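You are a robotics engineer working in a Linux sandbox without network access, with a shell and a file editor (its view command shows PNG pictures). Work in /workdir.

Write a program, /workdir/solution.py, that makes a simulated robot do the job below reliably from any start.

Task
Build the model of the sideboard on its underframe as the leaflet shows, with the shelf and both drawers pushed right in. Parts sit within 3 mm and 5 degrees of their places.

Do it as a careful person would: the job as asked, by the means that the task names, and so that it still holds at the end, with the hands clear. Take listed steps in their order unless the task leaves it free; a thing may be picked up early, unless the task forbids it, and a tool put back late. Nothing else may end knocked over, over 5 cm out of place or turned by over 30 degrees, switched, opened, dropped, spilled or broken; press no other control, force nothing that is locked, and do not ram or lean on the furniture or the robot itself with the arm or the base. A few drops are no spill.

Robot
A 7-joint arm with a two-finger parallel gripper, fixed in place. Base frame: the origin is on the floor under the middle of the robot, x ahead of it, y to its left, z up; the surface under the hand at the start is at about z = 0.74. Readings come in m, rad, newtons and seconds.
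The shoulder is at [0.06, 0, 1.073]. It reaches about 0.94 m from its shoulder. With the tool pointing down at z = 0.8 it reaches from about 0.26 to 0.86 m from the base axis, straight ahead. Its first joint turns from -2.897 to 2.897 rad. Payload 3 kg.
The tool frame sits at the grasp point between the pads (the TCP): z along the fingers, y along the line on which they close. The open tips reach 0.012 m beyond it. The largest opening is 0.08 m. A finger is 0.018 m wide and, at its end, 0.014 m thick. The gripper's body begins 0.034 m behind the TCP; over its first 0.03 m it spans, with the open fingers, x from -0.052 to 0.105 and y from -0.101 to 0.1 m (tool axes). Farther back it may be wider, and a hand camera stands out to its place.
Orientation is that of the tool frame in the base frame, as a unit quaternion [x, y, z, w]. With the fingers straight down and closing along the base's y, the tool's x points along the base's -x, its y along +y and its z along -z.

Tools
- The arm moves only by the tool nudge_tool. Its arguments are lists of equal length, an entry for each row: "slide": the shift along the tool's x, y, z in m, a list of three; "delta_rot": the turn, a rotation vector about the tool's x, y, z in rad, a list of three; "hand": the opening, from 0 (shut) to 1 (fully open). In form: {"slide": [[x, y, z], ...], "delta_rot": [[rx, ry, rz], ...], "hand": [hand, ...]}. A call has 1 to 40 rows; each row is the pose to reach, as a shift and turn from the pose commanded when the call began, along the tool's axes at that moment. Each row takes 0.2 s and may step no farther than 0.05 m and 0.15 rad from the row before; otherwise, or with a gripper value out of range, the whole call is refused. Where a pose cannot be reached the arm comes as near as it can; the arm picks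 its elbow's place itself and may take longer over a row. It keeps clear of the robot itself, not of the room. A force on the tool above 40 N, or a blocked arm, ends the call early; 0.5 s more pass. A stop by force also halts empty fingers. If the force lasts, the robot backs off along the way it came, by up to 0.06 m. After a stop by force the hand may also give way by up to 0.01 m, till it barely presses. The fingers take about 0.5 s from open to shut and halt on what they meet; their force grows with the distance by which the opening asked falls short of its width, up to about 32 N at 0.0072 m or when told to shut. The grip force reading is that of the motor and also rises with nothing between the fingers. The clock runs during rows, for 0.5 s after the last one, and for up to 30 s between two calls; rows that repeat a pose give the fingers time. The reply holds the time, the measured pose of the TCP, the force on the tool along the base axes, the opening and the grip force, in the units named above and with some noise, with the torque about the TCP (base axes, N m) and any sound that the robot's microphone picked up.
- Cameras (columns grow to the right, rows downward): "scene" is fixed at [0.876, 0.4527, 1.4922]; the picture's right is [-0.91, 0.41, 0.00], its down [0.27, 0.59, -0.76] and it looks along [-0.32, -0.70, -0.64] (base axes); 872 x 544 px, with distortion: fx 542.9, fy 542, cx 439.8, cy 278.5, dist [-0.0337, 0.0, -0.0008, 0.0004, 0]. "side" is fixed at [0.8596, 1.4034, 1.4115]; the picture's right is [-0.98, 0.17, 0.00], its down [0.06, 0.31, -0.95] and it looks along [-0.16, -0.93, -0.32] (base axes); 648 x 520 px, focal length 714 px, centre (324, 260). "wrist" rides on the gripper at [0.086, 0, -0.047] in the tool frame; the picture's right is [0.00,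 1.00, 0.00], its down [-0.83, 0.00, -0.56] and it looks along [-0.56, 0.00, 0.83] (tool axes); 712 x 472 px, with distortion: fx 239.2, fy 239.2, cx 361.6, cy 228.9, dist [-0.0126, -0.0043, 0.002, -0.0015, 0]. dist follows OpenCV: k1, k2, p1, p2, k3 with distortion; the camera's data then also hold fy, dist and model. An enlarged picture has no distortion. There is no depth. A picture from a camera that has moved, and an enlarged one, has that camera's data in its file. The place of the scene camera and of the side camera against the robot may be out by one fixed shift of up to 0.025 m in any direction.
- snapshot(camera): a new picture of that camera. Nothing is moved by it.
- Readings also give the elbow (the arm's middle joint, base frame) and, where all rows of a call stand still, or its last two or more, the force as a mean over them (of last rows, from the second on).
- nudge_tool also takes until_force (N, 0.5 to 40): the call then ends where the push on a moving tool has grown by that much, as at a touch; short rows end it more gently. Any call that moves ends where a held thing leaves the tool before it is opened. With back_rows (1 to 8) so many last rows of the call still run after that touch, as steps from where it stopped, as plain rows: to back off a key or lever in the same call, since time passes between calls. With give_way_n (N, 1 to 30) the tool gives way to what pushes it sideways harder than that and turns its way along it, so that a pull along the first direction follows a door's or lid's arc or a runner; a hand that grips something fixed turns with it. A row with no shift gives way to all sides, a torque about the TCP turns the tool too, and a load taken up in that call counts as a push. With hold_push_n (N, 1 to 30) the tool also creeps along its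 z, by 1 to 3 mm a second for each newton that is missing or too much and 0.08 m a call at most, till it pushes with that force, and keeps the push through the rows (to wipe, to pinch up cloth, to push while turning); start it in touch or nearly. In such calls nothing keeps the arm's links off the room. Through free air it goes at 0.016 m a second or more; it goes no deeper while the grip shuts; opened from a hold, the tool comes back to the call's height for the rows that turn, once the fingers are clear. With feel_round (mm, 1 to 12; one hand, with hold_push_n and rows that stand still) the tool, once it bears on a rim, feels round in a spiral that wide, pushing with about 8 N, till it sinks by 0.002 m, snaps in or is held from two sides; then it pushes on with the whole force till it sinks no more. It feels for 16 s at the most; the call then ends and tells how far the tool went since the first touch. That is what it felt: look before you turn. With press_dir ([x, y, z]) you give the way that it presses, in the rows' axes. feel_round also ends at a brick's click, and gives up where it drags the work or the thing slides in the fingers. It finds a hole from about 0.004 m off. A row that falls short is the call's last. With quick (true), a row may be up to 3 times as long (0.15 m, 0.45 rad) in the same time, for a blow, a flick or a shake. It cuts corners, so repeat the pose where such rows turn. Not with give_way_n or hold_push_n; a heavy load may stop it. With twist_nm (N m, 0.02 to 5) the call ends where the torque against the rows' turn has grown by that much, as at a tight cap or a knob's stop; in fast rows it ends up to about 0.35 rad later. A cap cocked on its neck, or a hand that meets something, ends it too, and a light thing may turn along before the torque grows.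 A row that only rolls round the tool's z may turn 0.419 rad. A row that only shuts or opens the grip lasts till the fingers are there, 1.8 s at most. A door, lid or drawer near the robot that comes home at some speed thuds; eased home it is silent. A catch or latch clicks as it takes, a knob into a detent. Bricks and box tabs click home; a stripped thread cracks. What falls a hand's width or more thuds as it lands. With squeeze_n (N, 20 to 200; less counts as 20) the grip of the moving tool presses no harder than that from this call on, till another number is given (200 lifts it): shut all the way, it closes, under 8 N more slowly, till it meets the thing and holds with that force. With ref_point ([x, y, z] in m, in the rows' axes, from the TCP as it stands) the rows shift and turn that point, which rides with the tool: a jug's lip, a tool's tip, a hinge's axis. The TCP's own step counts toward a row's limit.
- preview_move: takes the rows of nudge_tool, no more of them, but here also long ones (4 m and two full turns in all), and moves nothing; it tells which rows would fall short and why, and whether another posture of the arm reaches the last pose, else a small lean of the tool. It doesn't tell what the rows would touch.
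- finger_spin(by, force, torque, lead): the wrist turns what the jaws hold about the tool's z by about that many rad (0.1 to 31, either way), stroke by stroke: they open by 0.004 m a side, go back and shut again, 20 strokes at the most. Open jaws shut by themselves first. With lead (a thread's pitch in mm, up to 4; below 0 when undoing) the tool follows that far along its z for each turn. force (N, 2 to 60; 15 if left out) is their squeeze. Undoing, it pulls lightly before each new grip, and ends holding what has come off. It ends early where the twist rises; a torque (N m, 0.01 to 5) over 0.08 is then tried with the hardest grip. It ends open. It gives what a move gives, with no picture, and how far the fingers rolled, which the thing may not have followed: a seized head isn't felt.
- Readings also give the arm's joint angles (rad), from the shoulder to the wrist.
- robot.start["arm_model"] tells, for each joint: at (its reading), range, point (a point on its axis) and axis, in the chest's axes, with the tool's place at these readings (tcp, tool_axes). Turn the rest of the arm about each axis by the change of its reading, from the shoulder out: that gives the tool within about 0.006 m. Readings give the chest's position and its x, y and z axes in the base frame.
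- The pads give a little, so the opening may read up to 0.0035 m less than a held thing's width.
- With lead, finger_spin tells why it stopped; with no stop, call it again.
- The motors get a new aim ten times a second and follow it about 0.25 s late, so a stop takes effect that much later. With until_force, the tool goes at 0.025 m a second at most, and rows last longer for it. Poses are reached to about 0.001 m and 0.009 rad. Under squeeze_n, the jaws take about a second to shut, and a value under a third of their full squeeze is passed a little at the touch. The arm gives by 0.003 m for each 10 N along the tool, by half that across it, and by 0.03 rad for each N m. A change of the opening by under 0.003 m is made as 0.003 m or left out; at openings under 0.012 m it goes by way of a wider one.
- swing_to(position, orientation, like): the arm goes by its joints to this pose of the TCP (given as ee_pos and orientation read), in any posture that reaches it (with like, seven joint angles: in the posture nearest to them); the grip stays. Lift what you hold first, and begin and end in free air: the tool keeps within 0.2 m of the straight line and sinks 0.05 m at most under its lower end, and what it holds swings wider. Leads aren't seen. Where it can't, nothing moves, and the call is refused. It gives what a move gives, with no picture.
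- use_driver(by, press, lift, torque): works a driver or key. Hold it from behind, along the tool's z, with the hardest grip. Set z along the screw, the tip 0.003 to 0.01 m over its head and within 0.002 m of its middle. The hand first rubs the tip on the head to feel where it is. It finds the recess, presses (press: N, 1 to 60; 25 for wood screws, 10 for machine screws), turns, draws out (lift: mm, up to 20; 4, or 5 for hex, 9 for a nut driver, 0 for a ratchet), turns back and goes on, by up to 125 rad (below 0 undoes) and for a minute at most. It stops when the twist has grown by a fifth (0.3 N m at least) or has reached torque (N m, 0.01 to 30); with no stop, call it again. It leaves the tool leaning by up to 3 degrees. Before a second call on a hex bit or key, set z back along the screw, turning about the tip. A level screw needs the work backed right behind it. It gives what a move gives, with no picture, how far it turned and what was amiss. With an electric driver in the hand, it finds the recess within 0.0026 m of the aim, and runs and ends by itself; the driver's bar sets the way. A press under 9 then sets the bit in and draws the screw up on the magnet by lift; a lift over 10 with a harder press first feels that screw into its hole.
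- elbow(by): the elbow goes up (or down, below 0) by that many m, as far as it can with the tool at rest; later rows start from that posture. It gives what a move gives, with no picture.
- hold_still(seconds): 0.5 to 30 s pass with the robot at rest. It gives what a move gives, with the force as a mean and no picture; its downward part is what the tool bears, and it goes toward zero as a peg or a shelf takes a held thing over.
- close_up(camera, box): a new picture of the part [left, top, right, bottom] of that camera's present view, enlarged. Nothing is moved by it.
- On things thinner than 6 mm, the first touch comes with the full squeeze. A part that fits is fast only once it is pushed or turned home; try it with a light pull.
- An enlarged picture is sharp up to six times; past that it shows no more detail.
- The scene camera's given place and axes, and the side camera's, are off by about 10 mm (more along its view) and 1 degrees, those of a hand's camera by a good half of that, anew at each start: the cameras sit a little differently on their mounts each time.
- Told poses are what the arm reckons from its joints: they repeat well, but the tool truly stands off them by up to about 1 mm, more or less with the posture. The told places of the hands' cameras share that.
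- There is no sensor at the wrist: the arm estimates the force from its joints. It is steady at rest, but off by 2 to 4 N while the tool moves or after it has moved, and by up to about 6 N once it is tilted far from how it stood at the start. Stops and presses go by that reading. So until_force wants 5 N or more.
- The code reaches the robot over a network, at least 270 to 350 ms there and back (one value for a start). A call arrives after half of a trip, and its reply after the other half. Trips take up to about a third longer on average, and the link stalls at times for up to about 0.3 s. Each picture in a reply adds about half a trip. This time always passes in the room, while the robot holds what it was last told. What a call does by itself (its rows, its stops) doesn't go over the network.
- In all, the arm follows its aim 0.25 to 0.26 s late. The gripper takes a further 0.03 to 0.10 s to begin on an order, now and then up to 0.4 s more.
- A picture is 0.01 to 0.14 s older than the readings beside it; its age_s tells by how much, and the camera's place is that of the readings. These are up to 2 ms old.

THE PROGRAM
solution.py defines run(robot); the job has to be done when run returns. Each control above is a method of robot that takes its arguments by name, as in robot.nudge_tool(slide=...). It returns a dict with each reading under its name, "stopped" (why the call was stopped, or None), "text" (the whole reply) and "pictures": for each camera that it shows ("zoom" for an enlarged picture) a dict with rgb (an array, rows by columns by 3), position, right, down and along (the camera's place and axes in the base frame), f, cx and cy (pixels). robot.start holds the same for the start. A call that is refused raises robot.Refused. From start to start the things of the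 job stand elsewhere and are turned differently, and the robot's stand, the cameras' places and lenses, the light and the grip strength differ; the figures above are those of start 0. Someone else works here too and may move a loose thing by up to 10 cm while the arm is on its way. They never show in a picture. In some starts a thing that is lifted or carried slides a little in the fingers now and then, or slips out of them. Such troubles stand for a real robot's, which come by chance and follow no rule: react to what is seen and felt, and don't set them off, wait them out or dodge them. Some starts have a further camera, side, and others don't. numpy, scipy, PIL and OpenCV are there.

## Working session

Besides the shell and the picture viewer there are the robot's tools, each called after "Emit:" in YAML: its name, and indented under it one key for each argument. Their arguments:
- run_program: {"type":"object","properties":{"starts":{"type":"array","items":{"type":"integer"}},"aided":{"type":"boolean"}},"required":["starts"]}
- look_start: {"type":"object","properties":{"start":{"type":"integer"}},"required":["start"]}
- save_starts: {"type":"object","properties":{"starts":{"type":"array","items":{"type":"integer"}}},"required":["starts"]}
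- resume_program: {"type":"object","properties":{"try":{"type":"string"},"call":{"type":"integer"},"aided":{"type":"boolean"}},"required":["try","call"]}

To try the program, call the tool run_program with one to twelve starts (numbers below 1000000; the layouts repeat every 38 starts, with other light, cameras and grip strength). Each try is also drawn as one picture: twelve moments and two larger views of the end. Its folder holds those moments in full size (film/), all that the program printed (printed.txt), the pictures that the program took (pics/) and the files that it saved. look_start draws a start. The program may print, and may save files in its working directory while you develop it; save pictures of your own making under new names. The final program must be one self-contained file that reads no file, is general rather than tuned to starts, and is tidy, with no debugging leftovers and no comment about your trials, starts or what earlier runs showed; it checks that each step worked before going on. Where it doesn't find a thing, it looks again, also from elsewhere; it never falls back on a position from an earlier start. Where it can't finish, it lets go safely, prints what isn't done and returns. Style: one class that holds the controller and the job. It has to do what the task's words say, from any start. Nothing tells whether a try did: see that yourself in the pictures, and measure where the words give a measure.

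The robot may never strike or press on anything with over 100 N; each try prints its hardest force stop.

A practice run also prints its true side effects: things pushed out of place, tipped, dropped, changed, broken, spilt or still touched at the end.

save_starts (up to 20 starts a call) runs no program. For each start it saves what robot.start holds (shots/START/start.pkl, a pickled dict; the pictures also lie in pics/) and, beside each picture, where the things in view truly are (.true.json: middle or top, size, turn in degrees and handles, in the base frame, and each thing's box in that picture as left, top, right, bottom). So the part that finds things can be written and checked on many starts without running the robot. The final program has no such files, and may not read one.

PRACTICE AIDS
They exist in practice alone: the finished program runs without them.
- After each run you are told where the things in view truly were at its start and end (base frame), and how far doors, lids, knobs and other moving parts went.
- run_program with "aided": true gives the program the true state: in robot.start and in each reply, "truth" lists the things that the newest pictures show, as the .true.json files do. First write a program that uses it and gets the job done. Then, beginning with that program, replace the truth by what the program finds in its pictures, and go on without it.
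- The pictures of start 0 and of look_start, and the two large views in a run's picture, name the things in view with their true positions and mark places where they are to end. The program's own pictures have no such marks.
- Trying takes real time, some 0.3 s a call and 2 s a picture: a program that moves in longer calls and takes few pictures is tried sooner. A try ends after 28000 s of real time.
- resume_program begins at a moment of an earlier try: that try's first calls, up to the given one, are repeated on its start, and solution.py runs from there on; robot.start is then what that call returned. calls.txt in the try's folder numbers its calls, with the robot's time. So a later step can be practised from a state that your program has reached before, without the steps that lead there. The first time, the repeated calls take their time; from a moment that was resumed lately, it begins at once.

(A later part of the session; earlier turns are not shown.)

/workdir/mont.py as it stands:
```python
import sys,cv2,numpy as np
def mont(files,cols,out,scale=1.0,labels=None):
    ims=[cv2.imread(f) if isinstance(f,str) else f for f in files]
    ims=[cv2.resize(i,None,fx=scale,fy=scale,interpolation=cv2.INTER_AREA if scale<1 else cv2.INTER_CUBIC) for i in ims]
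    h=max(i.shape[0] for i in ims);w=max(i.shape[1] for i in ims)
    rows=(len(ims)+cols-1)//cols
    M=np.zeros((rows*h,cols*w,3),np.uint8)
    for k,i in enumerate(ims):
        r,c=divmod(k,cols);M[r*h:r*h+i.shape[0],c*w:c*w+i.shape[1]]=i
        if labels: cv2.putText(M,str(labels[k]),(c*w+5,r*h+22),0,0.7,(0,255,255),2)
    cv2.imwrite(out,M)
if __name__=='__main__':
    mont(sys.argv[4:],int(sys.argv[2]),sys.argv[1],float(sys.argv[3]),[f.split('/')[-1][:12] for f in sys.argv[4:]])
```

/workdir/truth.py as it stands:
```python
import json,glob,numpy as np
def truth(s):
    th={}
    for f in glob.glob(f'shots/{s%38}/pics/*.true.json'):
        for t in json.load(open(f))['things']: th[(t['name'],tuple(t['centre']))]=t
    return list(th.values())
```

```bash
cd /workdir && cat src/17_joints.py; cat src/15_arm.py
```

```text
def make_arm(start):
    model = {name: np.array(values) for name, values in start["arm_model"].items()}
    chest = np.array(start["chest position"])
    return SimpleNamespace(at=model["at"], ends=model["range"].T, points=model["point"] + chest,
                           axes=model["axis"] / norm(model["axis"])[:, None], tcp=model["tcp"] + chest,
                           turn=Rotation.from_matrix(model["tool_axes"].T))


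def arm_at(arm, postures):
    """For rows of joint angles: the tool's place and turn, and the points and axes of the joints."""
    turn, shift = Rotation.identity(len(postures)), np.zeros((len(postures), 3))
    points, axes = [], []
    for point, axis, angles in zip(arm.points, arm.axes, (postures - arm.at).T):
        points.append(turn.apply(point) + shift)
        axes.append(turn.apply(axis))
        turn = turn * Rotation.from_rotvec(np.outer(angles, axis))
        shift = points[-1] - turn.apply(point)
    return turn.apply(arm.tcp) + shift, turn * arm.turn, np.stack(points, 1), np.stack(axes, 1)


def follow(arm, postures, tool):
    """Bring each posture to the tool pose by the least turns of its joints; also gives how each can swivel there."""
    for _ in range(3):
        place, turn, points, axes = arm_at(arm, postures)
        miss = np.c_[tool[:3, 3] - place, 0.2 * (Rotation.from_matrix(tool[:3, :3]) * turn.inv()).as_rotvec()]
        slopes = np.concatenate([np.cross(axes, place[:, None] - points), 0.2 * axes], 2)
        inverse = slopes @ np.linalg.inv(slopes.transpose(0, 2, 1) @ slopes + 1e-5 * np.eye(6))
        postures = postures + np.clip(np.einsum("njk,nk->nj", inverse, miss), -0.4, 0.4)
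    idle = np.eye(7) - inverse @ slopes.transpose(0, 2, 1)
    swivel = idle[np.arange(len(idle)), norm(idle).argmax(1)]
    return postures, swivel / norm(swivel)[:, None]


def discomfort(arm, postures, tool, blocked):
    """High for postures that miss the pose, are wound up, near a joint's end, near the robot or like a blocked one."""
    place, _, points, axes = arm_at(arm, postures)
    elbow, hand = points[:, 3], np.stack([points[:, 5], points[:, 6], (points[:, 6] + place) / 2], 1)
    shoulder = SHOULDER + np.array([[-0.1], [0], [0.1]]) * axes[:, 1, None]
    shortfalls = np.c_[(0.25 - np.minimum(postures - arm.ends[0], arm.ends[1] - postures)) / 0.15,
                       (0.23 - norm(hand[:, :, None] - shoulder[:, None]).min((1, 2))) / 0.05,
                       (0.19 - norm(elbow[:, :2] - MAST)) / 0.07, (1.15 - elbow[:, 2]) / 0.12]
    return ((np.maximum(shortfalls, 0) ** 4).sum(1) + 30 * (shortfalls[:, :7] > 1.55).any(1) + norm(tool[:3, 3] - place) / 0.003
            + 0.1 * postures[:, 2] ** 2 + 0.03 * postures[:, 4] ** 2 + sum(10 * np.exp(-(norm(postures - posture) / 0.4) ** 2) for posture in blocked))


def next_swivel(arm, posture, rows, ahead, blocked):
    """After how many rows the arm should first swivel to get through them and those ahead, to which posture, and how hard it all is."""
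    for swivels in (0, 5):
        postures, costs, firsts = np.array([posture]), np.zeros(1), [None]
        for count, row in enumerate(rows + ahead + (rows + ahead)[-1:] * 6):
            before, (postures, ways) = postures, follow(arm, postures, row)
            costs = costs + 0.5 * discomfort(arm, postures, row, blocked) + (norm(postures - before) / 0.5) ** 4
            fresh = np.arange(len(costs) * (count < len(rows) and count % 2 == 0))
            for _ in range(swivels):
                if not len(fresh):
                    break
                known, fresh = len(costs), np.tile(fresh, 4)
                steps = 0.6 * np.where(np.arange(len(fresh))[:, None] < len(fresh) / 2, ways[fresh], WRIST_ROLL)
                turned, turned_ways = follow(arm, postures[fresh] + steps * np.repeat([1, -1, 1, -1], len(fresh) // 4)[:, None], row)
                added = 0.7 + discomfort(arm, turned, row, blocked) + 100 * (norm(turned - postures[fresh]) > 1.2)
                firsts += [firsts[k] or (count, posture) for k, posture in zip(fresh, turned)]
                postures, ways, costs = np.vstack([postures, turned]), np.vstack([ways, turned_ways]), np.r_[costs, costs[fresh] + added]
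                order = np.argsort(costs)
                kept = order[np.sort(np.unique(np.rint(postures[order][:, [2, 4]] / 0.3), axis=0, return_index=True)[1])[:80]]
                postures, ways, costs, firsts = postures[kept], ways[kept], costs[kept], [firsts[k] for k in kept]
                fresh = np.flatnonzero(kept >= known)
        if costs.min() < 1.5:
            break
    return *(firsts[np.argmin(costs)] or (len(rows) - 1, None)), costs.min()
# ---------------------------------------------------------------- the arm and its hand

SHOULDER = np.array([0.06, 0.0, 1.073])
DOWN = np.diag([-1.0, 1.0, -1.0])
UP = np.array([0.0, 0.0, 1.0])
CAMERA_MOUNT = pose((0.0858, 0.0, -0.0479), Rotation.from_euler("zy", (np.pi / 2, -0.5974)).as_matrix())
TABLE_HEIGHT = 0.74
WIDEST = 0.08
ROW_SHIFT, ROW_TURN, ROWS = 0.045, 0.14, 40
STRIDE = 0.01
MAST = np.array([-0.15, 0.17])
TWIST_LIMITS = (-2.07, 3.64)
UPPER_ARM, FOREARM = 0.3266, 0.3928
ARM_LENGTH = UPPER_ARM + FOREARM
NEAREST = 0.3
WRIST_ROLL = np.array([0, 0, 0, 0, 1, 0, -1])
PLAIN_POSTURE = (-0.33, 0, 2.3, 0, 1.18, 0)


def to_polar(tool):
    """Bearing and distance from the shoulder, height, twist of the hand and its lean."""
    x, y = tool[:2, 3] - SHOULDER[:2]
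    bearing = np.arctan2(y, x)
    turn = flat(0, 0, 0, -bearing)[:3, :3] @ tool[:3, :3]
    axis = np.cross(-UP, turn[:, 2])
    lean = axis / max(norm(axis), 1e-9) * np.arctan2(norm(axis), -turn[2, 2])
    middle = np.mean(TWIST_LIMITS)
    twist = middle + wrap(yaw_of(pose(turn=-lean)[:3, :3] @ turn @ DOWN) - middle)
    return np.array([bearing, np.hypot(x, y), tool[2, 3], twist, lean[0], lean[1]])


def from_polar(*values):
    """The tool pose, or a row of them; with no twist and lean it points down, its camera toward the robot."""
    bearing, radius, height, twist, lean_x, lean_y = np.broadcast_arrays(*values, *[0.0] * (6 - len(values)))
    heading, lean, roll = (Rotation.from_rotvec(turn) for turn in (
        np.multiply.outer(bearing, UP), np.stack([lean_x, lean_y, 0 * lean_x], -1), np.multiply.outer(twist, UP)))
    result = np.zeros(bearing.shape + (4, 4)) + EYE
    result[..., :3, :3] = (heading * lean * roll).as_matrix() @ DOWN
    result[..., :3, 3] = np.stack([SHOULDER[0] + radius * np.cos(bearing), radius * np.sin(bearing), height], -1)
    return result


def stretch(tool):
    """How far the wrist is from the shoulder at this tool pose, or at a row of them."""
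    to_hand = tool[..., :3, 3] - 0.207 * tool[..., :3, 2] - SHOULDER
    along = (to_hand * tool[..., :3, 2]).sum(-1)
    return np.hypot(along, np.sqrt(norm(to_hand) ** 2 - along ** 2) - 0.088)


def cramp(polar):
    """Zero where the wrist has room to bend back for these polar values, above one where it may not."""
    _, radius, height, _, _, lean = polar.T
    wrist = radius + 1j * (height - SHOULDER[2]) - (0.088 - 0.207j) * np.exp(-1j * lean)
    fold = np.arccos(np.clip((FOREARM ** 2 + abs(wrist) ** 2 - UPPER_ARM ** 2) / (2 * FOREARM * abs(wrist)), -1, 1))
    return np.maximum(0, fold - np.angle(wrist) - lean - 1.75) / 0.15


def within_reach(tool):
    """The pose, drawn toward the robot if the arm is too short for it, or away if it is too near."""
    outward = (tool[:3, 3] - SHOULDER) * (1, 1, 0)
    return shifted(tool, outward / norm(outward) * (max(0, NEAREST - norm(outward)) - 1.1 * max(0, stretch(tool) - ARM_LENGTH + 0.006)))


def strain(tool):
    """Zero where the arm gets to this pose with ease, above one where it may not."""
    twist = to_polar(tool)[3]
    return (max(0, stretch(tool) - ARM_LENGTH + 0.02) / 0.012
            + max(0, TWIST_LIMITS[0] + 0.3 - twist, twist - TWIST_LIMITS[1] + 0.3) / 0.4)


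def rows_between(start, end, shift=ROW_SHIFT, turn=ROW_TURN):
    """Poses on the straight way from start to end."""
    way, spin = end[:3, 3] - start[:3, 3], rotvec(inv(start) @ end)
    count = int(np.ceil(max(norm(way) / shift, norm(spin) / turn, 1e-6)))
    return [shifted(start @ pose(turn=spin * part), way * part) for part in np.arange(1, count + 1) / count]


def way_around(start, end):
    """Polar values, a short step apart, on the way round the robot from one set of them to another."""
    change = np.abs(end - start)
    way = np.hypot(change[0] * max(start[1], end[1]), change[1])
    spin = np.hypot(abs((end - start)[[0, 3]].sum()), norm(change[4:])) + change[0] * max(norm(start[4:]), norm(end[4:]))
    return np.linspace(start, end, 1 + int(np.ceil(max(way / STRIDE, spin / 0.045))))[1:]


def polars_round(tool, *radii):
    """The polar values of a tool pose, and of places on rings round it."""
    own = to_polar(tool)
    return [own] + [np.r_[to_polar(shifted(tool, radius * flat(0, 0, 0, yaw_of(tool) + angle)[:3, 0]))[:2], own[2:]]
                    for radius in radii for angle in np.arange(8) * np.pi / 4]


def carried(points, tools):
    """Where these points of the tool are at each of a row of its poses."""
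    return points @ tools[:, :3, :3].transpose(0, 2, 1) + tools[:, None, :3, 3]


def lowest_way(stops, points, heights, cruise):
    """Polar values on the way by these stops, as low as a map of heights lets these points of the tool go.

    With a height to cruise at, the tool climbs to it gently and doesn't dip between the ends.
    """
    polar = np.vstack([stops[0]] + [way_around(a, b) for a, b in zip(stops, stops[1:])])
    ends, steps = np.array([stops[0][2], stops[-1][2]]), np.abs(np.subtract.outer(*[np.arange(len(polar))] * 2))
    spots = carried(points, from_polar(*(polar * (1, 1, 0, 1, 1, 1)).T))
    least = (heights[cells_of(spots)] - spots[..., 2]).max(1)
    least[[0, -1]] = np.maximum(least[[0, -1]], ends)
    if cruise:
        least = np.maximum(least, np.minimum(max(cruise, ends.min()), (ends + 0.4 * STRIDE * steps[:, [0, -1]]).min(1)))
    polar[:, 2] = (least - STRIDE * np.maximum(steps - 2, 0)).max(1)
    return polar


def hand_boxes(opening):
    """Boxes round the fingers, the body, the camera and the wrist, in the tool frame."""
    half = opening / MM / 2
    fingers = [box(width, (side * half, side * (half + thickness)), span) for side in (-1, 1)
               for width, thickness, span in ((18, 14, (-8, 12)), (21, 20, (-20, -8)), (21, 27, (-34, -20)))]
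    return np.array(fingers + [box(46, 202, (-55, -34)), box(63, 202, (-100, -55)), box((-52, -28), 60, (-85, -45)),
                               box((30, 107), 30, (-100, -44)), box(96, 96, (-260, -100))])


def lowest_point(tool, opening):
    return filling([(tool, hand_boxes(opening))], 1)[:, 2].min()


def tool_at(x, y, z, yaw=0, lean=0):
    """A tool pose in a thing's frame (mm, degrees).

    With no yaw it closes along y, its camera toward -x; a lean above zero lifts the camera.
    """
    return at_mm(x, y, z, yaw) @ pose(turn=DOWN) @ pose(turn=(0, np.radians(lean), 0))


def make_grip(tool, width, spare, toll=0):
    """A grip on a part so wide, for which the fingers open so much wider (mm); one with a toll is a second choice."""
    return SimpleNamespace(pose=tool, width=width * MM, opening=min((width + spare) * MM, WIDEST), toll=toll)
```

```bash
cd /workdir && cat bc.sh; grep -n "" runs/037_start71/printed.txt | tail -120 | cut -c1-230
```

```text
#!/bin/bash
# bc.sh RUN call_from call_to [width]
a=$(awk -v n=$2 '$2 ~ /^t[0-9]|look/ && $1>=n {print NR; exit}' runs/$1/log.txt); b=$(awk -v n=$3 '$2 ~ /^t[0-9]|look/ && $1>=n {print NR; exit}' runs/$1/log.txt)
sed -n "${a},${b}p" runs/$1/log.txt | grep -v "kept\|look f\|plan cost\|^ *{" | sed -E 's/doubt.*//; s/ +/ /g; s/\{.until_force.: ([0-9]+)\}/uf\1/; s/ send / /; s/measure //; s/underframe/uf/; s/stopped in row ([0-9]+): the force on the tool (changed|passed).*/ROW\1 \2/; s/ q[-0-9.,]* / /; s/ t[0-9]+ / /' | cut -c1-${4:-170}
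1:Stopped: the arm doesn't get to where it has to be. Not done: front top board, shelf, lower drawer, upper drawer.
```

```bash
cd /workdir && tail -45 runs/037_start71/calls.txt | cut -c1-260
```

```text
371 735.8 s nudge_tool
372 737.2 s nudge_tool
373 738.5 s swing_to
374 740.3 s swing_to
375 741.7 s nudge_tool
376 743.3 s swing_to
377 744.9 s swing_to
378 746.4 s swing_to
379 748.0 s swing_to
380 751.0 s nudge_tool
381 751.3 s snapshot
382 753.4 s nudge_tool
383 755.0 s nudge_tool
384 756.7 s nudge_tool
385 759.6 s nudge_tool
386 759.9 s snapshot
387 763.3 s nudge_tool
388 768.1 s nudge_tool
389 776.2 s nudge_tool
390 783.7 s nudge_tool
391 786.9 s nudge_tool
392 791.7 s nudge_tool
393 799.8 s nudge_tool
394 806.7 s nudge_tool
395 809.6 s nudge_tool
396 814.1 s nudge_tool
397 822.6 s nudge_tool
398 830.1 s nudge_tool
399 836.0 s nudge_tool
400 844.0 s nudge_tool
401 852.8 s nudge_tool
402 860.2 s nudge_tool
403 865.9 s nudge_tool
404 873.2 s nudge_tool
405 882.0 s nudge_tool
406 890.0 s nudge_tool
407 897.7 s nudge_tool
408 907.6 s nudge_tool
409 919.6 s nudge_tool
410 930.0 s nudge_tool
411 933.3 s nudge_tool
412 934.8 s nudge_tool
413 937.9 s nudge_tool
414 943.7 s nudge_tool
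415 944.1 s close_up
```

```bash
cd /workdir && awk '/^3[4-9][0-9] /{f=1} f' runs/037_start71/log.txt | cut -c1-260 | head -150
```

```text
(no output)
```

View /workdir/runs/037_start71/film.png

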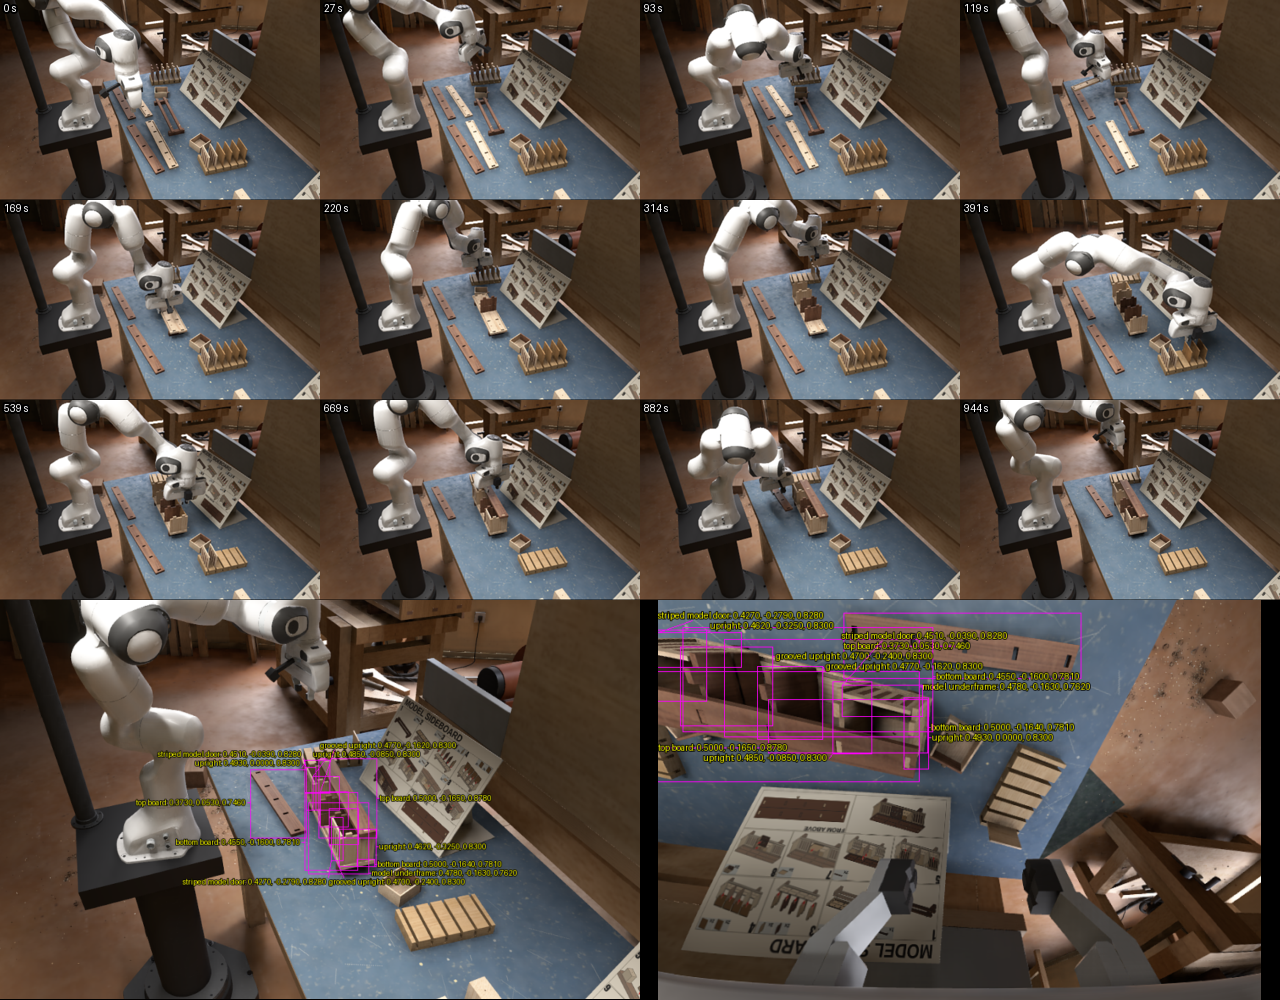

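```bash
cd /workdir && n=$(grep -n "^ *33[3-9] " runs/037_start71/log.txt | head -1 | cut -d: -f1); tail -n +$n runs/037_start71/log.txt | cut -c1-240 | grep -v kept | head -210
```

```text
 333 look f239 off [0.02 0.25 0.03 | 1.2 0.7 0.0]
     locate underframe sup 0.83 n928 d [0.34 0.29 0.15 | 4.7 -0.8 -1.8]
     measure top board sup 0.86 n283 d [-0.55 0.06 0.11 | 1.3 -1.0 -1.7] doubt [0.07 0.08 0.18 8.22 1.54 0.69]
     SITS top board off 0.7 sup 0.86
CK 333 done 14 real 1274
STEP 14 front top board
MOUNT top board effort 2.79 polar [ 0.31  0.23  0.76  1.3  -0.    0.  ]
NOTE near effort 0.69 [-105.00 0.00 14.00 | 3141.6 -0.0 0.0] [ 0.68  0.28  0.75  0.93 -0.    0.  ]
     plan cost 32.0 0 0
     plan cost 36.8 0.04 0
     plan cost 43.2 0.11 0
     plan cost 41.9 0 0.01
     plan cost 70.6 0.11 0.18
 334 t669 send n4  err [-0.24 0.56 -0.30 | -0.9 -0.4 2.8] F[-0.7, -0.7, 1.7] q-0.8,0.0,0.5,2.5,-0.0,0.6,1.1 w52.0  
 335 t671 send n4  err [-0.33 0.23 -0.10 | -2.9 0.2 -3.5] F[-1.0, -1.4, 1.6] q-0.7,-0.0,0.5,2.5,0.0,0.6,0.7 w52.0  
 336 t673 send n4  err [-0.24 -0.38 -0.21 | 2.7 -1.6 0.3] F[-1.7, -2.4, 0.7] q-0.6,-0.0,0.6,2.6,0.0,0.6,0.3 w52.0  
 337 t675 send n4  err [-0.49 -0.27 -0.00 | 2.5 1.1 4.6] F[-1.4, -2.0, 2.6] q-0.5,-0.1,0.6,2.6,0.1,0.6,-0.1 w52.0  
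 338 t677 send n4  err [-0.36 0.10 0.31 | -0.5 -3.6 6.4] F[-0.1, -2.2, 2.1] q-0.4,0.0,0.7,2.6,-0.0,0.5,-0.4 w52.0  
     swivel [-0.8   0.06  1.08  2.65 -0.11  0.47 -0.37] [-0.76  0.05  1.04  2.65 -0.1   0.47 -0.38] [0.28 -0.15 -0.10 | -0.0 0.0 4.5] 
     swivel [-1.07  0.11  1.33  2.65 -0.24  0.48 -0.28] [-1.03  0.1   1.29  2.65 -0.21  0.47 -0.3 ] [0.08 0.21 -0.00 | 0.0 0.0 0.0] 
 341 t682 send n4  err [-0.23 -0.42 -0.10 | -4.2 -4.6 3.4] F[-0.7, -1.8, 1.8] q-1.0,0.2,1.3,2.7,-0.4,0.5,-0.6 w52.0  
     swivel [-1.1   0.42  1.42  2.63 -0.79  0.6  -0.28] [-1.09  0.39  1.42  2.63 -0.78  0.58 -0.28] [0.29 -0.09 -0.10 | 4.0 -2.0 0.0] 
     swivel [-1.16  0.72  1.47  2.59 -1.11  0.83 -0.07] [-1.15  0.68  1.46  2.6  -1.09  0.8  -0.09] [0.34 0.11 0.50 | 0.0 0.0 1.6] 
 344 t688 send n4  err [-0.03 0.18 0.09 | 3.6 -0.9 2.6] F[-0.2, -1.4, 1.3] q-1.2,0.7,1.6,2.8,-1.2,0.8,-0.1 w52.0  
     swivel [-1.23  1.07  1.54  2.79 -1.41  1.1  -0.03] [-1.23  1.03  1.54  2.79 -1.39  1.06 -0.04] [0.60 -0.12 0.20 | -1.4 -1.4 -5.7] 
 346 t692 send n4  err [0.07 0.92 0.39 | -3.4 0.6 -8.9] F[-1.3, -1.4, 1.8] q-1.3,0.2,1.7,3.0,-0.8,0.3,-0.4 w52.0  
 347 t693 send n1  err [-0.03 0.72 0.29 | -1.9 -0.8 -0.4] F[-0.8, -1.4, 2.1] q-1.3,0.2,1.7,3.0,-0.8,0.3,-0.4 w52.0  
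 348 look f239 off [0.00 -0.15 -0.18 | 0.3 -0.4 -1.2]
     locate top board sup 0.94 n170 d [-1.54 0.73 0.14 | 2.2 0.5 3.0]
 349 t697 send n4  err [-0.93 -0.05 -0.39 | 0.3 1.4 -0.6] F[-0.4, -0.4, 2.3] q-1.8,-0.3,2.9,2.9,1.3,0.1,-1.9 w52.0  
 350 t699 send n6 {'until_force': 9} err [-0.13 0.25 -0.41 | 1.7 2.8 -3.4] F[-1.0, -0.7, 2.6] q-1.7,-0.4,2.7,2.8,1.6,0.1,-2.1 w52.0  
 351 t700 send n1  err [-0.11 0.20 -0.42 | 1.3 2.3 -2.7] F[-1.13, -0.83, 2.68] q-1.7,-0.4,2.7,2.8,1.6,0.1,-2.1 w44.0  
 352 t702 send n6  err [-0.12 -0.37 0.28 | 1.3 2.3 -2.7] F[-2.0, 0.5, -0.7] q-1.3,-0.1,2.2,3.0,0.7,0.1,-1.4 w44.0  
 353 look f239 off [0.02 -0.31 -0.09 | 2.3 0.0 -1.4]
     hold sup 0.85 w920 d(tool) [-1.39 0.33 0.35 | 0.3 -3.8 0.7] doubt [0.09 0.05 0.06 1.44 0.7  0.79]
NOTE down lies [ 0.47  0.34  0.75  1.15 -0.    0.  ] effort 0.11 then 0.12 [-204.98 -125.57 1.32 | -1.6 -0.2 150.5]
     plan cost 14.9 0 0
 354 t706 send n6  err [-0.08 0.01 0.29 | 0.3 -2.2 -3.5] F[-2.1, -0.8, 1.3] q-1.6,-0.3,2.3,2.8,0.9,0.2,-1.8 w44.0  
     swivel [-1.33 -0.4   2.07  2.77  1.13  0.39 -1.95] [-1.33 -0.41  2.07  2.77  1.13  0.39 -1.94] [-0.68 -0.33 -0.10 | -1.4 1.4 -0.0] 
 356 t709 send n2  err [-0.48 -0.99 -0.17 | -1.2 -0.8 -3.5] F[-0.6, 0.5, 0.4] q-1.4,-0.4,2.1,2.8,1.2,0.4,-2.0 w44.0  
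 357 look f239 off [0.27 0.05 0.21 | 0.3 -1.0 -1.1]
     hold sup 0.89 w1016 d(tool) [-0.35 -0.01 0.27 | -0.4 -0.9 0.6] doubt [0.08 0.05 0.06 1.43 0.63 0.71]
 358 t711 send n3  err [-0.59 -0.54 -0.15 | 2.5 -0.3 -4.1] F[-2.5, -0.8, 1.4] q-1.5,-0.5,2.3,2.7,1.4,0.4,-2.1 w44.0  
 359 t712 send n3 {'until_force': 10} err [0.41 0.16 0.45 | 3.9 1.2 5.8] F[-2.0, 0.0, 1.1] q-1.5,-0.6,2.3,2.7,1.4,0.4,-2.2 w44.0  
 360 t714 send n5  err [0.01 0.06 0.65 | 3.9 1.2 5.8] F[-2.1, -0.4, 0.3] q-1.5,-0.6,2.3,2.7,1.4,0.4,-2.2 w44.0  
 361 t716 send n1  err [0.11 -0.04 0.55 | 3.9 1.2 5.8] F[-2.0, -0.27, 1.33] q-1.5,-0.6,2.3,2.7,1.4,0.4,-2.2 w52.0  
 362 t718 send n6  err [-0.19 -0.14 0.15 | 2.5 -0.3 5.8] F[-0.7, -1.3, 1.5] q-1.1,-0.3,1.8,2.8,1.0,0.4,-1.8 w52.0  
MOUNT top board effort 0.09 polar [ 0.16  0.32  0.76  1.46 -0.    0.  ]
     plan cost 4.2 0 0
 363 t721 send n6  err [-0.15 -0.47 0.51 | 5.3 0.8 4.3] F[-0.1, -0.7, 1.1] q-0.9,-0.6,1.3,2.7,0.8,0.8,-1.5 w52.0  
     swivel [-0.65 -0.35  0.95  2.79  0.49  0.62 -1.24] [-0.59 -0.33  0.89  2.79  0.46  0.61 -1.22] [0.09 0.40 -0.30 | 2.7 -0.7 -1.7] 
 365 t726 send n12  err [0.14 -0.78 -0.68 | 0.3 -0.7 1.5] F[-0.84, -0.08, 1.44] q-1.1,-0.3,0.7,2.6,0.3,0.8,-0.5 w52.0  
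 366 look f239 off [-0.02 0.00 -0.10 | -1.9 0.7 -0.2]
     locate underframe sup 0.78 n2109 d [-0.87 -0.50 -0.42 | -4.1 0.2 0.6]
     measure door sup 0.93 n71 d [0.11 -0.16 -0.30 | 0.2 1.2 -2.5] doubt [0.34 0.52 0.67 3.97 4.29 3.52]
     measure door sup 0.94 n71 d [-0.08 -0.07 0.26 | -0.3 1.7 -1.0] doubt [0.33 0.5  0.65 3.93 4.21 3.49]
NOTE panels 0.5/0.93 0.3/0.94
     plan cost 17.7 0 0
 367 t728 send n4  err [0.35 1.10 0.04 | 2.0 3.1 -0.3] F[-1.5, 0.1, 1.5] q-1.1,-0.2,0.8,2.6,0.2,0.7,-0.7 w52.0  
     swivel [-0.71 -0.18  0.38  2.61  0.1   0.7  -0.57] [-0.67 -0.17  0.35  2.61  0.09  0.7  -0.56] [0.03 0.41 -0.20 | 1.8 2.2 4.2] 
 369 t732 send n4  err [-0.13 -0.10 -0.49 | 5.3 -3.0 7.3] F[-1.1, -2.3, 0.9] q-0.6,-0.1,0.4,2.7,0.1,0.6,-1.0 w52.0  
     swivel [-0.16 -0.11 -0.06  2.65 -0.01  0.6  -0.92] [-0.16 -0.11 -0.06  2.65 -0.01  0.6  -0.93] [0.28 -0.02 -0.10 | 0.7 -1.9 3.7] 
 371 t736 send n4  err [-0.03 0.86 -0.50 | -3.3 0.1 6.4] F[-0.6, -1.6, 1.2] q-0.1,-0.1,-0.0,2.7,-0.0,0.6,-1.3 w52.0  
 372 t737 send n2  err [-0.75 -0.30 0.33 | -4.8 -1.8 1.2] F[-0.7, -1.7, 2.7] q-0.0,-0.2,-0.0,2.7,-0.0,0.6,-1.4 w52.0  
     swivel [ 0.16 -0.2  -0.21  2.74 -0.08  0.6  -1.4 ] [ 0.15 -0.2  -0.19  2.75 -0.08  0.59 -1.4 ] [0.49 -0.07 0.00 | -1.5 -1.3 2.8] 
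     swivel [ 0.53 -0.24 -0.6   2.74 -0.24  0.61 -1.28] [ 0.51 -0.23 -0.57  2.74 -0.23  0.61 -1.29] [-0.11 -0.08 -0.50 | 0.0 0.0 0.0] 
 375 t742 send n2  err [0.10 -0.27 -0.58 | -6.1 -3.4 -1.2] F[-1.5, -1.7, 1.0] q0.5,-0.3,-0.5,2.9,-0.3,0.6,-1.2 w52.0  
     swivel [ 0.84 -0.45 -0.87  2.84 -0.56  0.68 -1.06] [ 0.84 -0.44 -0.86  2.84 -0.56  0.67 -1.05] [-0.00 0.00 0.50 | -1.4 1.4 2.8] 
     swivel [ 1.09 -0.63 -1.15  2.81 -0.84  0.82 -0.85] [ 1.06 -0.59 -1.12  2.81 -0.8   0.79 -0.88] [-0.00 -0.10 -0.10 | 1.4 -1.4 0.0] 
     swivel [ 1.23 -0.88 -1.3   2.78 -1.07  1.03 -0.7 ] [ 1.21 -0.83 -1.28  2.79 -1.03  0.98 -0.73] [0.22 0.49 0.00 | 2.8 -0.1 1.5] 
     swivel [ 1.32 -1.2  -1.37  2.76 -1.25  1.3  -0.59] [ 1.31 -1.12 -1.36  2.76 -1.22  1.23 -0.61] [-0.00 -0.10 -0.30 | 1.4 -1.4 1.4] 
 380 t751 send n6  err [-0.34 -0.19 -0.38 | 1.1 0.9 1.4] F[-0.7, -0.8, 0.6] q1.5,-0.2,-1.5,2.9,-0.8,0.3,-0.9 w52.0  
 381 look f239 off [0.18 -0.02 -0.13 | 0.6 -0.6 -1.0]
     locate top board sup 0.92 n335 d [1.26 2.15 -0.43 | 0.6 -0.1 4.7]
 382 t753 send n4  err [-0.42 -0.34 -0.01 | 2.6 0.1 -3.2] F[-0.9, -0.7, 2.3] q2.4,-0.4,-2.5,2.8,-1.3,0.2,-0.5 w52.0  
 383 t755 send n4 {'until_force': 9} err [0.28 -0.34 0.43 | 2.6 0.1 -3.2] F[-1.3, -1.7, 2.4] q2.3,-0.4,-2.5,2.8,-1.4,0.3,-0.4 w52.0  
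 384 t757 send n1  err [0.11 -0.05 0.12 | -3.8 2.7 1.8] F[-1.84, -1.8, 2.05] q2.3,-0.4,-2.5,2.8,-1.4,0.3,-0.4 w43.7  
 385 t760 send n6  err [0.21 0.55 -0.38 | -8.0 1.2 -2.4] F[-0.5, -0.2, -0.7] q1.6,-0.7,-1.8,2.8,-1.4,0.7,-0.5 w43.7 [-203.70 -122.58 50.24 | 1.7 -5.2 151.3] 
 386 look f239 off [0.42 0.16 0.20 | 1.1 -1.7 -1.0]
     hold sup 0.85 w1317 d(tool) [-0.62 0.15 -0.43 | 0.1 -2.4 3.4] doubt [0.02 0.04 0.04 1.45 0.64 0.54]
     plan cost 16.4 0 0
 387 t763 send n4  err [-1.67 -2.22 -65.28 | -5.2 0.2 133.8] F[-0.6, -0.1, -0.8] q1.6,-0.7,-1.8,2.8,-1.4,0.7,-0.5 w43.7 [-204.38 -122.71 50.66 | 3.0 -1.3 149.3] MISS
       {'out of reach, approached as far as the arm can': "row 1 (row 1: the arm would meet the robot's body; short by 0.028 m and 0.0 rad)"}
     plan cost 25.3 0 0
     plan cost 21.3 0.04 0
 388 t768 send n4  err [-1.91 -2.61 -105.09 | -0.6 0.9 134.4] F[-0.4, -0.1, -0.8] q1.6,-0.7,-1.8,2.8,-1.4,0.7,-0.5 w43.7 [-204.38 -122.71 50.66 | 3.0 -1.3 149.3] MISS
       {'out of reach, approached as far as the arm can': "row 1 (row 1: the arm would meet the robot's body; short by 0.043 m and 0.0 rad)"}
     plan cost 34.5 0 0
     plan cost 28.3 0.04 0
     plan cost 27.1 0.11 0
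     plan cost 33.8 0 0.01
     plan cost 50.0 0.11 0.18
 389 t776 send n4  err [-0.00 0.00 -155.09 | 0.0 0.0 -0.0] F[-0.4, -0.4, -0.9] q1.6,-0.7,-1.8,2.8,-1.4,0.7,-0.5 w43.7 [-204.38 -122.71 50.66 | 3.0 -1.3 149.3] MISS
       {'out of reach, approached as far as the arm can': "row 1 (row 1: the arm would meet the robot's body; short by 0.039 m and 0.0 rad)"}
     plan cost 42.9 0 0
     plan cost 35.4 0.04 0
     plan cost 34.4 0.11 0
     plan cost 42.2 0 0.01
     plan cost 57.0 0.11 0.18
NOTE unwind
 390 t784 send n7  err [0.00 0.00 -262.19 | 0.0 0.0 0.0] F[-0.5, -0.2, -0.8] q1.6,-0.7,-1.8,2.8,-1.4,0.7,-0.5 w43.7 [-204.38 -122.71 50.66 | 3.0 -1.3 149.3] MISS
       {'out of reach, approached as far as the arm can': "row 1 (row 1: the arm would meet the robot's body; short by 0.044 m and 0.0 rad)"}
     plan cost 15.6 0 0
 391 t787 send n4  err [-3.80 -5.25 -65.09 | -1.1 1.8 268.7] F[-0.6, -0.1, -0.8] q1.6,-0.7,-1.8,2.8,-1.4,0.7,-0.5 w43.7 [-204.38 -122.71 50.66 | 3.0 -1.3 149.3] MISS
       {'out of reach, approached as far as the arm can': "row 1 (row 1: the arm would meet the robot's body; short by 0.045 m and 0.0 rad)"}
     plan cost 25.3 0 0
     plan cost 21.3 0.04 0
 392 t792 send n4  err [-1.91 -2.61 -105.09 | -0.6 0.9 134.4] F[-0.4, -0.2, -0.8] q1.6,-0.7,-1.8,2.8,-1.4,0.7,-0.5 w43.7 [-204.38 -122.71 50.66 | 3.0 -1.3 149.3] MISS
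       {'out of reach, approached as far as the arm can': "row 1 (row 1: the arm would meet the robot's body; short by 0.043 m and 0.0 rad)"}
     plan cost 34.5 0 0
     plan cost 28.3 0.04 0
     plan cost 27.1 0.11 0
     plan cost 33.8 0 0.01
     plan cost 50.0 0.11 0.18
 393 t800 send n4  err [-0.00 0.00 -155.09 | 0.0 0.0 -0.0] F[-0.4, -0.2, -0.7] q1.6,-0.7,-1.8,2.8,-1.4,0.7,-0.5 w43.7 [-204.38 -122.71 50.66 | 3.0 -1.3 149.3] MISS
       {'out of reach, approached as far as the arm can': "row 1 (row 1: the arm would meet the robot's body; short by 0.039 m and 0.0 rad)"}
     plan cost 42.9 0 0
     plan cost 35.4 0.04 0
     plan cost 34.4 0.11 0
     plan cost 42.2 0 0.01
     plan cost 57.0 0.11 0.18
NOTE unwind
 394 t807 send n7  err [0.00 0.00 -262.19 | 0.0 0.0 0.0] F[-0.3, -0.3, -1.0] q1.6,-0.7,-1.8,2.8,-1.4,0.7,-0.5 w43.7 [-204.38 -122.71 50.66 | 3.0 -1.3 149.3] MISS
       {'out of reach, approached as far as the arm can': "row 1 (row 1: the arm would meet the robot's body; short by 0.044 m and 0.0 rad)"}
     plan cost 15.6 0 0
 395 t810 send n4  err [-3.80 -5.25 -65.09 | -1.1 1.8 268.7] F[-0.5, -0.3, -1.0] q1.6,-0.7,-1.8,2.8,-1.4,0.7,-0.5 w43.7 [-204.38 -122.71 50.66 | 3.0 -1.3 149.3] MISS
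       {'out of reach, approached as far as the arm can': "row 1 (row 1: the arm would meet the robot's body; short by 0.045 m and 0.0 rad)"}
     plan cost 25.3 0 0
     plan cost 21.3 0.04 0
 396 t814 send n4  err [-1.91 -2.61 -105.09 | -0.6 0.9 134.4] F[-0.4, -0.5, -0.8] q1.6,-0.7,-1.8,2.8,-1.4,0.7,-0.5 w43.7 [-204.38 -122.71 50.66 | 3.0 -1.3 149.3] MISS
       {'out of reach, approached as far as the arm can': "row 1 (row 1: the arm would meet the robot's body; short by 0.043 m and 0.0 rad)"}
     plan cost 34.5 0 0
     plan cost 28.3 0.04 0
     plan cost 27.1 0.11 0
     plan cost 33.8 0 0.01
     plan cost 50.0 0.11 0.18
 397 t823 send n4  err [-0.00 0.00 -155.09 | 0.0 0.0 -0.0] F[-0.7, -0.3, -0.9] q1.6,-0.7,-1.8,2.8,-1.4,0.7,-0.5 w43.7 [-204.38 -122.71 50.66 | 3.0 -1.3 149.3] MISS
       {'out of reach, approached as far as the arm can': "row 1 (row 1: the arm would meet the robot's body; short by 0.039 m and 0.0 rad)"}
     plan cost 42.9 0 0
     plan cost 35.4 0.04 0
     plan cost 34.4 0.11 0
     plan cost 42.2 0 0.01
     plan cost 57.0 0.11 0.18
NOTE unwind
 398 t830 send n7  err [0.00 0.00 -262.19 | 0.0 0.0 0.0] F[-0.5, -0.3, -0.6] q1.6,-0.7,-1.8,2.8,-1.4,0.7,-0.5 w43.7 [-204.38 -122.71 50.66 | 3.0 -1.3 149.3] MISS
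       {'out of reach, approached as far as the arm can': "row 1 (row 1: the arm would meet the robot's body; short by 0.044 m and 0.0 rad)"}
NOTE down lies [ 0.17  0.32  0.76 -1.68  0.    0.  ] effort 0.10 then 0.11 [-204.18 -124.95 1.16 | 1.1 3.7 -2991.7]
     plan cost 28.8 0 0
     plan cost 25.7 0.04 0
     plan cost 21.7 0.11 0
 399 t836 send n4  err [-0.00 0.00 -154.07 | 0.0 0.0 -0.0] F[-0.7, -0.2, -0.7] q1.6,-0.7,-1.8,2.8,-1.4,0.7,-0.5 w43.7 [-204.38 -122.71 50.66 | 3.0 -1.3 149.3] MISS
       {'out of reach, approached as far as the arm can': "row 1 (row 1: the arm would meet the robot's body; short by 0.039 m and 0.0 rad)"}
     plan cost 38.2 0 0
     plan cost 32.8 0.04 0
     plan cost 29.0 0.11 0
     plan cost 35.0 0 0.01
     plan cost 51.6 0.11 0.18
 400 t844 send n4  err [-0.00 0.00 -154.07 | 0.0 0.0 -0.0] F[-0.7, -0.5, -0.6] q1.6,-0.7,-1.8,2.8,-1.4,0.7,-0.5 w43.7 [-204.38 -122.71 50.66 | 3.0 -1.3 149.3] MISS
       {'out of reach, approached as far as the arm can': "row 1 (row 1: the arm would meet the robot's body; short by 0.039 m and 0.0 rad)"}
     plan cost 47.8 0 0
     plan cost 39.9 0.04 0
     plan cost 36.4 0.11 0
     plan cost 43.4 0 0.01
     plan cost 58.5 0.11 0.18
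     plan cost 126.4 0.05 0.05
 401 t853 send n4  err [-0.00 0.00 -154.07 | 0.0 0.0 -0.0] F[-0.6, -0.3, -0.7] q1.6,-0.7,-1.8,2.8,-1.4,0.7,-0.5 w43.7 [-204.38 -122.71 50.66 | 3.0 -1.3 149.3] MISS
       {'out of reach, approached as far as the arm can': "row 1 (row 1: the arm would meet the robot's body; short by 0.039 m and 0.0 rad)"}
     plan cost 56.0 0 0
     plan cost 47.0 0.04 0
     plan cost 43.7 0.11 0
     plan cost 51.7 0 0.01
     plan cost 65.4 0.11 0.18
     plan cost 134.3 0.05 0.05
NOTE unwind
 402 t860 send n7  err [0.00 0.00 -262.19 | 0.0 0.0 0.0] F[-0.7, -0.3, -0.8] q1.6,-0.7,-1.8,2.8,-1.4,0.7,-0.5 w43.7 [-204.38 -122.71 50.66 | 3.0 -1.3 149.3] MISS
       {'out of reach, approached as far as the arm can': "row 1 (row 1: the arm would meet the robot's body; short by 0.044 m and 0.0 rad)"}
     plan cost 28.8 0 0
     plan cost 25.7 0.04 0
     plan cost 21.7 0.11 0
 403 t866 send n4  err [-0.00 0.00 -154.07 | 0.0 0.0 -0.0] F[-0.5, -0.5, -0.7] q1.6,-0.7,-1.8,2.8,-1.4,0.7,-0.5 w43.7 [-204.38 -122.71 50.66 | 3.0 -1.3 149.3] MISS
       {'out of reach, approached as far as the arm can': "row 1 (row 1: the arm would meet the robot's body; short by 0.039 m and 0.0 rad)"}
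     plan cost 38.2 0 0
     plan cost 32.8 0.04 0
     plan cost 29.0 0.11 0
     plan cost 35.0 0 0.01
     plan cost 51.6 0.11 0.18
 404 t873 send n4  err [-0.00 0.00 -154.07 | 0.0 0.0 -0.0] F[-0.6, -0.3, -0.5] q1.6,-0.7,-1.8,2.8,-1.4,0.7,-0.5 w43.7 [-204.38 -122.71 50.66 | 3.0 -1.3 149.3] MISS
       {'out of reach, approached as far as the arm can': "row 1 (row 1: the arm would meet the robot's body; short by 0.039 m and 0.0 rad)"}
     plan cost 47.8 0 0
     plan cost 39.9 0.04 0
     plan cost 36.4 0.11 0
     plan cost 43.4 0 0.01
     plan cost 58.5 0.11 0.18
     plan cost 126.4 0.05 0.05
 405 t882 send n4  err [-0.00 0.00 -154.07 | 0.0 0.0 -0.0] F[-0.2, -0.6, -0.6] q1.6,-0.7,-1.8,2.8,-1.4,0.7,-0.5 w43.7 [-204.38 -122.71 50.66 | 3.0 -1.3 149.3] MISS
       {'out of reach, approached as far as the arm can': "row 1 (row 1: the arm would meet the robot's body; short by 0.039 m and 0.0 rad)"}
     plan cost 56.0 0 0
     plan cost 47.0 0.04 0
     plan cost 43.7 0.11 0
     plan cost 51.7 0 0.01
     plan cost 65.4 0.11 0.18
     plan cost 134.3 0.05 0.05
NOTE unwind
 406 t890 send n7  err [0.00 0.00 -262.19 | 0.0 0.0 0.0] F[-0.4, -0.7, -0.9] q1.6,-0.7,-1.8,2.8,-1.4,0.7,-0.5 w43.7 [-204.38 -122.71 50.66 | 3.0 -1.3 149.3] MISS
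       {'out of reach, approached as far as the arm can': "row 1 (row 1: the arm would meet the robot's body; short by 0.044 m and 0.0 rad)"}
     plan cost 28.8 0 0
     plan cost 25.7 0.04 0
     plan cost 21.7 0.11 0
 407 t898 send n4  err [-0.00 0.00 -154.07 | 0.0 0.0 -0.0] F[-0.4, -0.8, -0.7] q1.6,-0.7,-1.8,2.8,-1.4,0.7,-0.5 w43.7 [-204.38 -122.71 50.66 | 3.0 -1.3 149.3] MISS
       {'out of reach, approached as far as the arm can': "row 1 (row 1: the arm would meet the robot's body; short by 0.039 m and 0.0 rad)"}
```

```bash
cd /workdir && cat dev.py | head -60; grep -h -B1 "meet the robot" runs/0[23]*/log.txt | grep " send " | sed -E 's/.* (q[-0-9.,]*) .*/\1/' | sort | uniq -c | sort -rn | head -40
```

```text
import pickle,sys,glob,time,json
exec(compile(''.join(open(f).read() for f in sorted(glob.glob('/workdir/src/[0-8]*.py'))),'src','exec'))
log=print
from mont import mont
from truth import truth
np.set_printoptions(suppress=True,precision=2,linewidth=200)
def surveys():
    return {int(f.split('start')[1].split('/')[0]):f for f in sorted(glob.glob('runs/00[89]*/survey.pkl'))}
def middle(s):
    sc=pickle.load(open(f'shots/{s%38}/start.pkl','rb'))['pictures']['scene']; q=sc['position']+sc['along']*(0.74-sc['position'][2])/sc['along'][2]
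    return from_polar(np.arctan2(q[1],q[0]-.06),0.45,0)[:3,3]
def draw(v,items,scale=1,col=(0,255,0)):
    im=cv2.resize(v.image[...,::-1].clip(0,255).astype(np.uint8),None,fx=scale,fy=scale,interpolation=cv2.INTER_CUBIC)
    for sh,w,oth in items:
        for u in project(v,apply(w,sh.points[visible_edges(v,sh,w,oth)])):
            cv2.circle(im,tuple((((u+0.5)*scale-0.5)*16).astype(int)),12,col,-1,cv2.LINE_AA,4)
    return im
def load_pics(run):
    out=[]
    for f in sorted(glob.glob(f'runs/{run}/pics/*.json')):
        if 'true' in f: continue
        d=json.load(open(f)); d['file']=f[:-5]+'.png'; out.append(d)
    return out
def get_pic(d):
    p={k:(np.array(v) if isinstance(v,list) else v) for k,v in d.items()}; p['rgb']=cv2.imread(d['file'])[...,::-1]; return p
def job_at(f):
    j=Sideboard.__new__(Sideboard); vars(j).update(pickle.load(open(f,'rb'))); return j
def pv(a):
    return '[%s | %s]' % (' '.join('%.2f' % v for v in a[:3, 3] * 1e3), ' '.join('%.1f' % v for v in rotvec(a) * 1e3))
def view_at(run,n,j,opening):
    f=glob.glob(f'runs/{run}/pics/{n:03d}_*.json'); f=[x for x in f if 'true' not in x and ('wrist' in x or 'zoom' in x)][0]
    d=json.load(open(f)); d['file']=f[:-5]+'.png'
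    return make_view(get_pic(d),opening,j.correction)
def ck_of(run,label):
    n=[int(l.split()[1]) for l in open(f'runs/{run}/log.txt') if l.startswith('CK') and label+' real' in l][-1]
    return job_at(f'runs/{run}/ck{n:04d}.pkl')
     24 q1.6,-0.7,-1.8,2.8,-1.4,0.7,-0.5
     13 q-1.9,0.3,2.0,3.0,-0.8,0.3,-0.7
      4 q1.3,-0.3,-1.2,3.0,-0.9,0.3,-0.6
      3 q1.3,-0.3,-1.2,3.0,-0.8,0.3,-0.7
      3 q-0.5,-0.9,0.7,2.8,0.6,1.1,-1.6
      2 q1.3,-1.6,-1.1,3.0,-1.1,1.6,-0.4
      2 q1.3,-0.3,-1.2,3.0,-0.9,0.3,-0.7
      2 q0.7,-0.7,-1.7,2.8,-1.5,0.6,1.1
      2 q-2.9,0.5,1.9,2.8,-1.8,0.3,1.4
      1 q1.3,-0.3,-1.2,3.0,-0.9,0.4,-0.6
      1 q1.3,-0.2,-1.2,3.0,-0.9,0.3,-0.7
      1 q0.7,-0.5,-1.7,2.8,-1.5,0.4,1.1
      1 q-1.9,0.3,2.0,3.0,-0.9,0.3,-0.7
      1 q-1.3,0.1,1.5,3.0,-0.5,0.2,-0.1
      1 q-0.5,-0.8,0.7,2.8,0.6,1.1,-1.6
```

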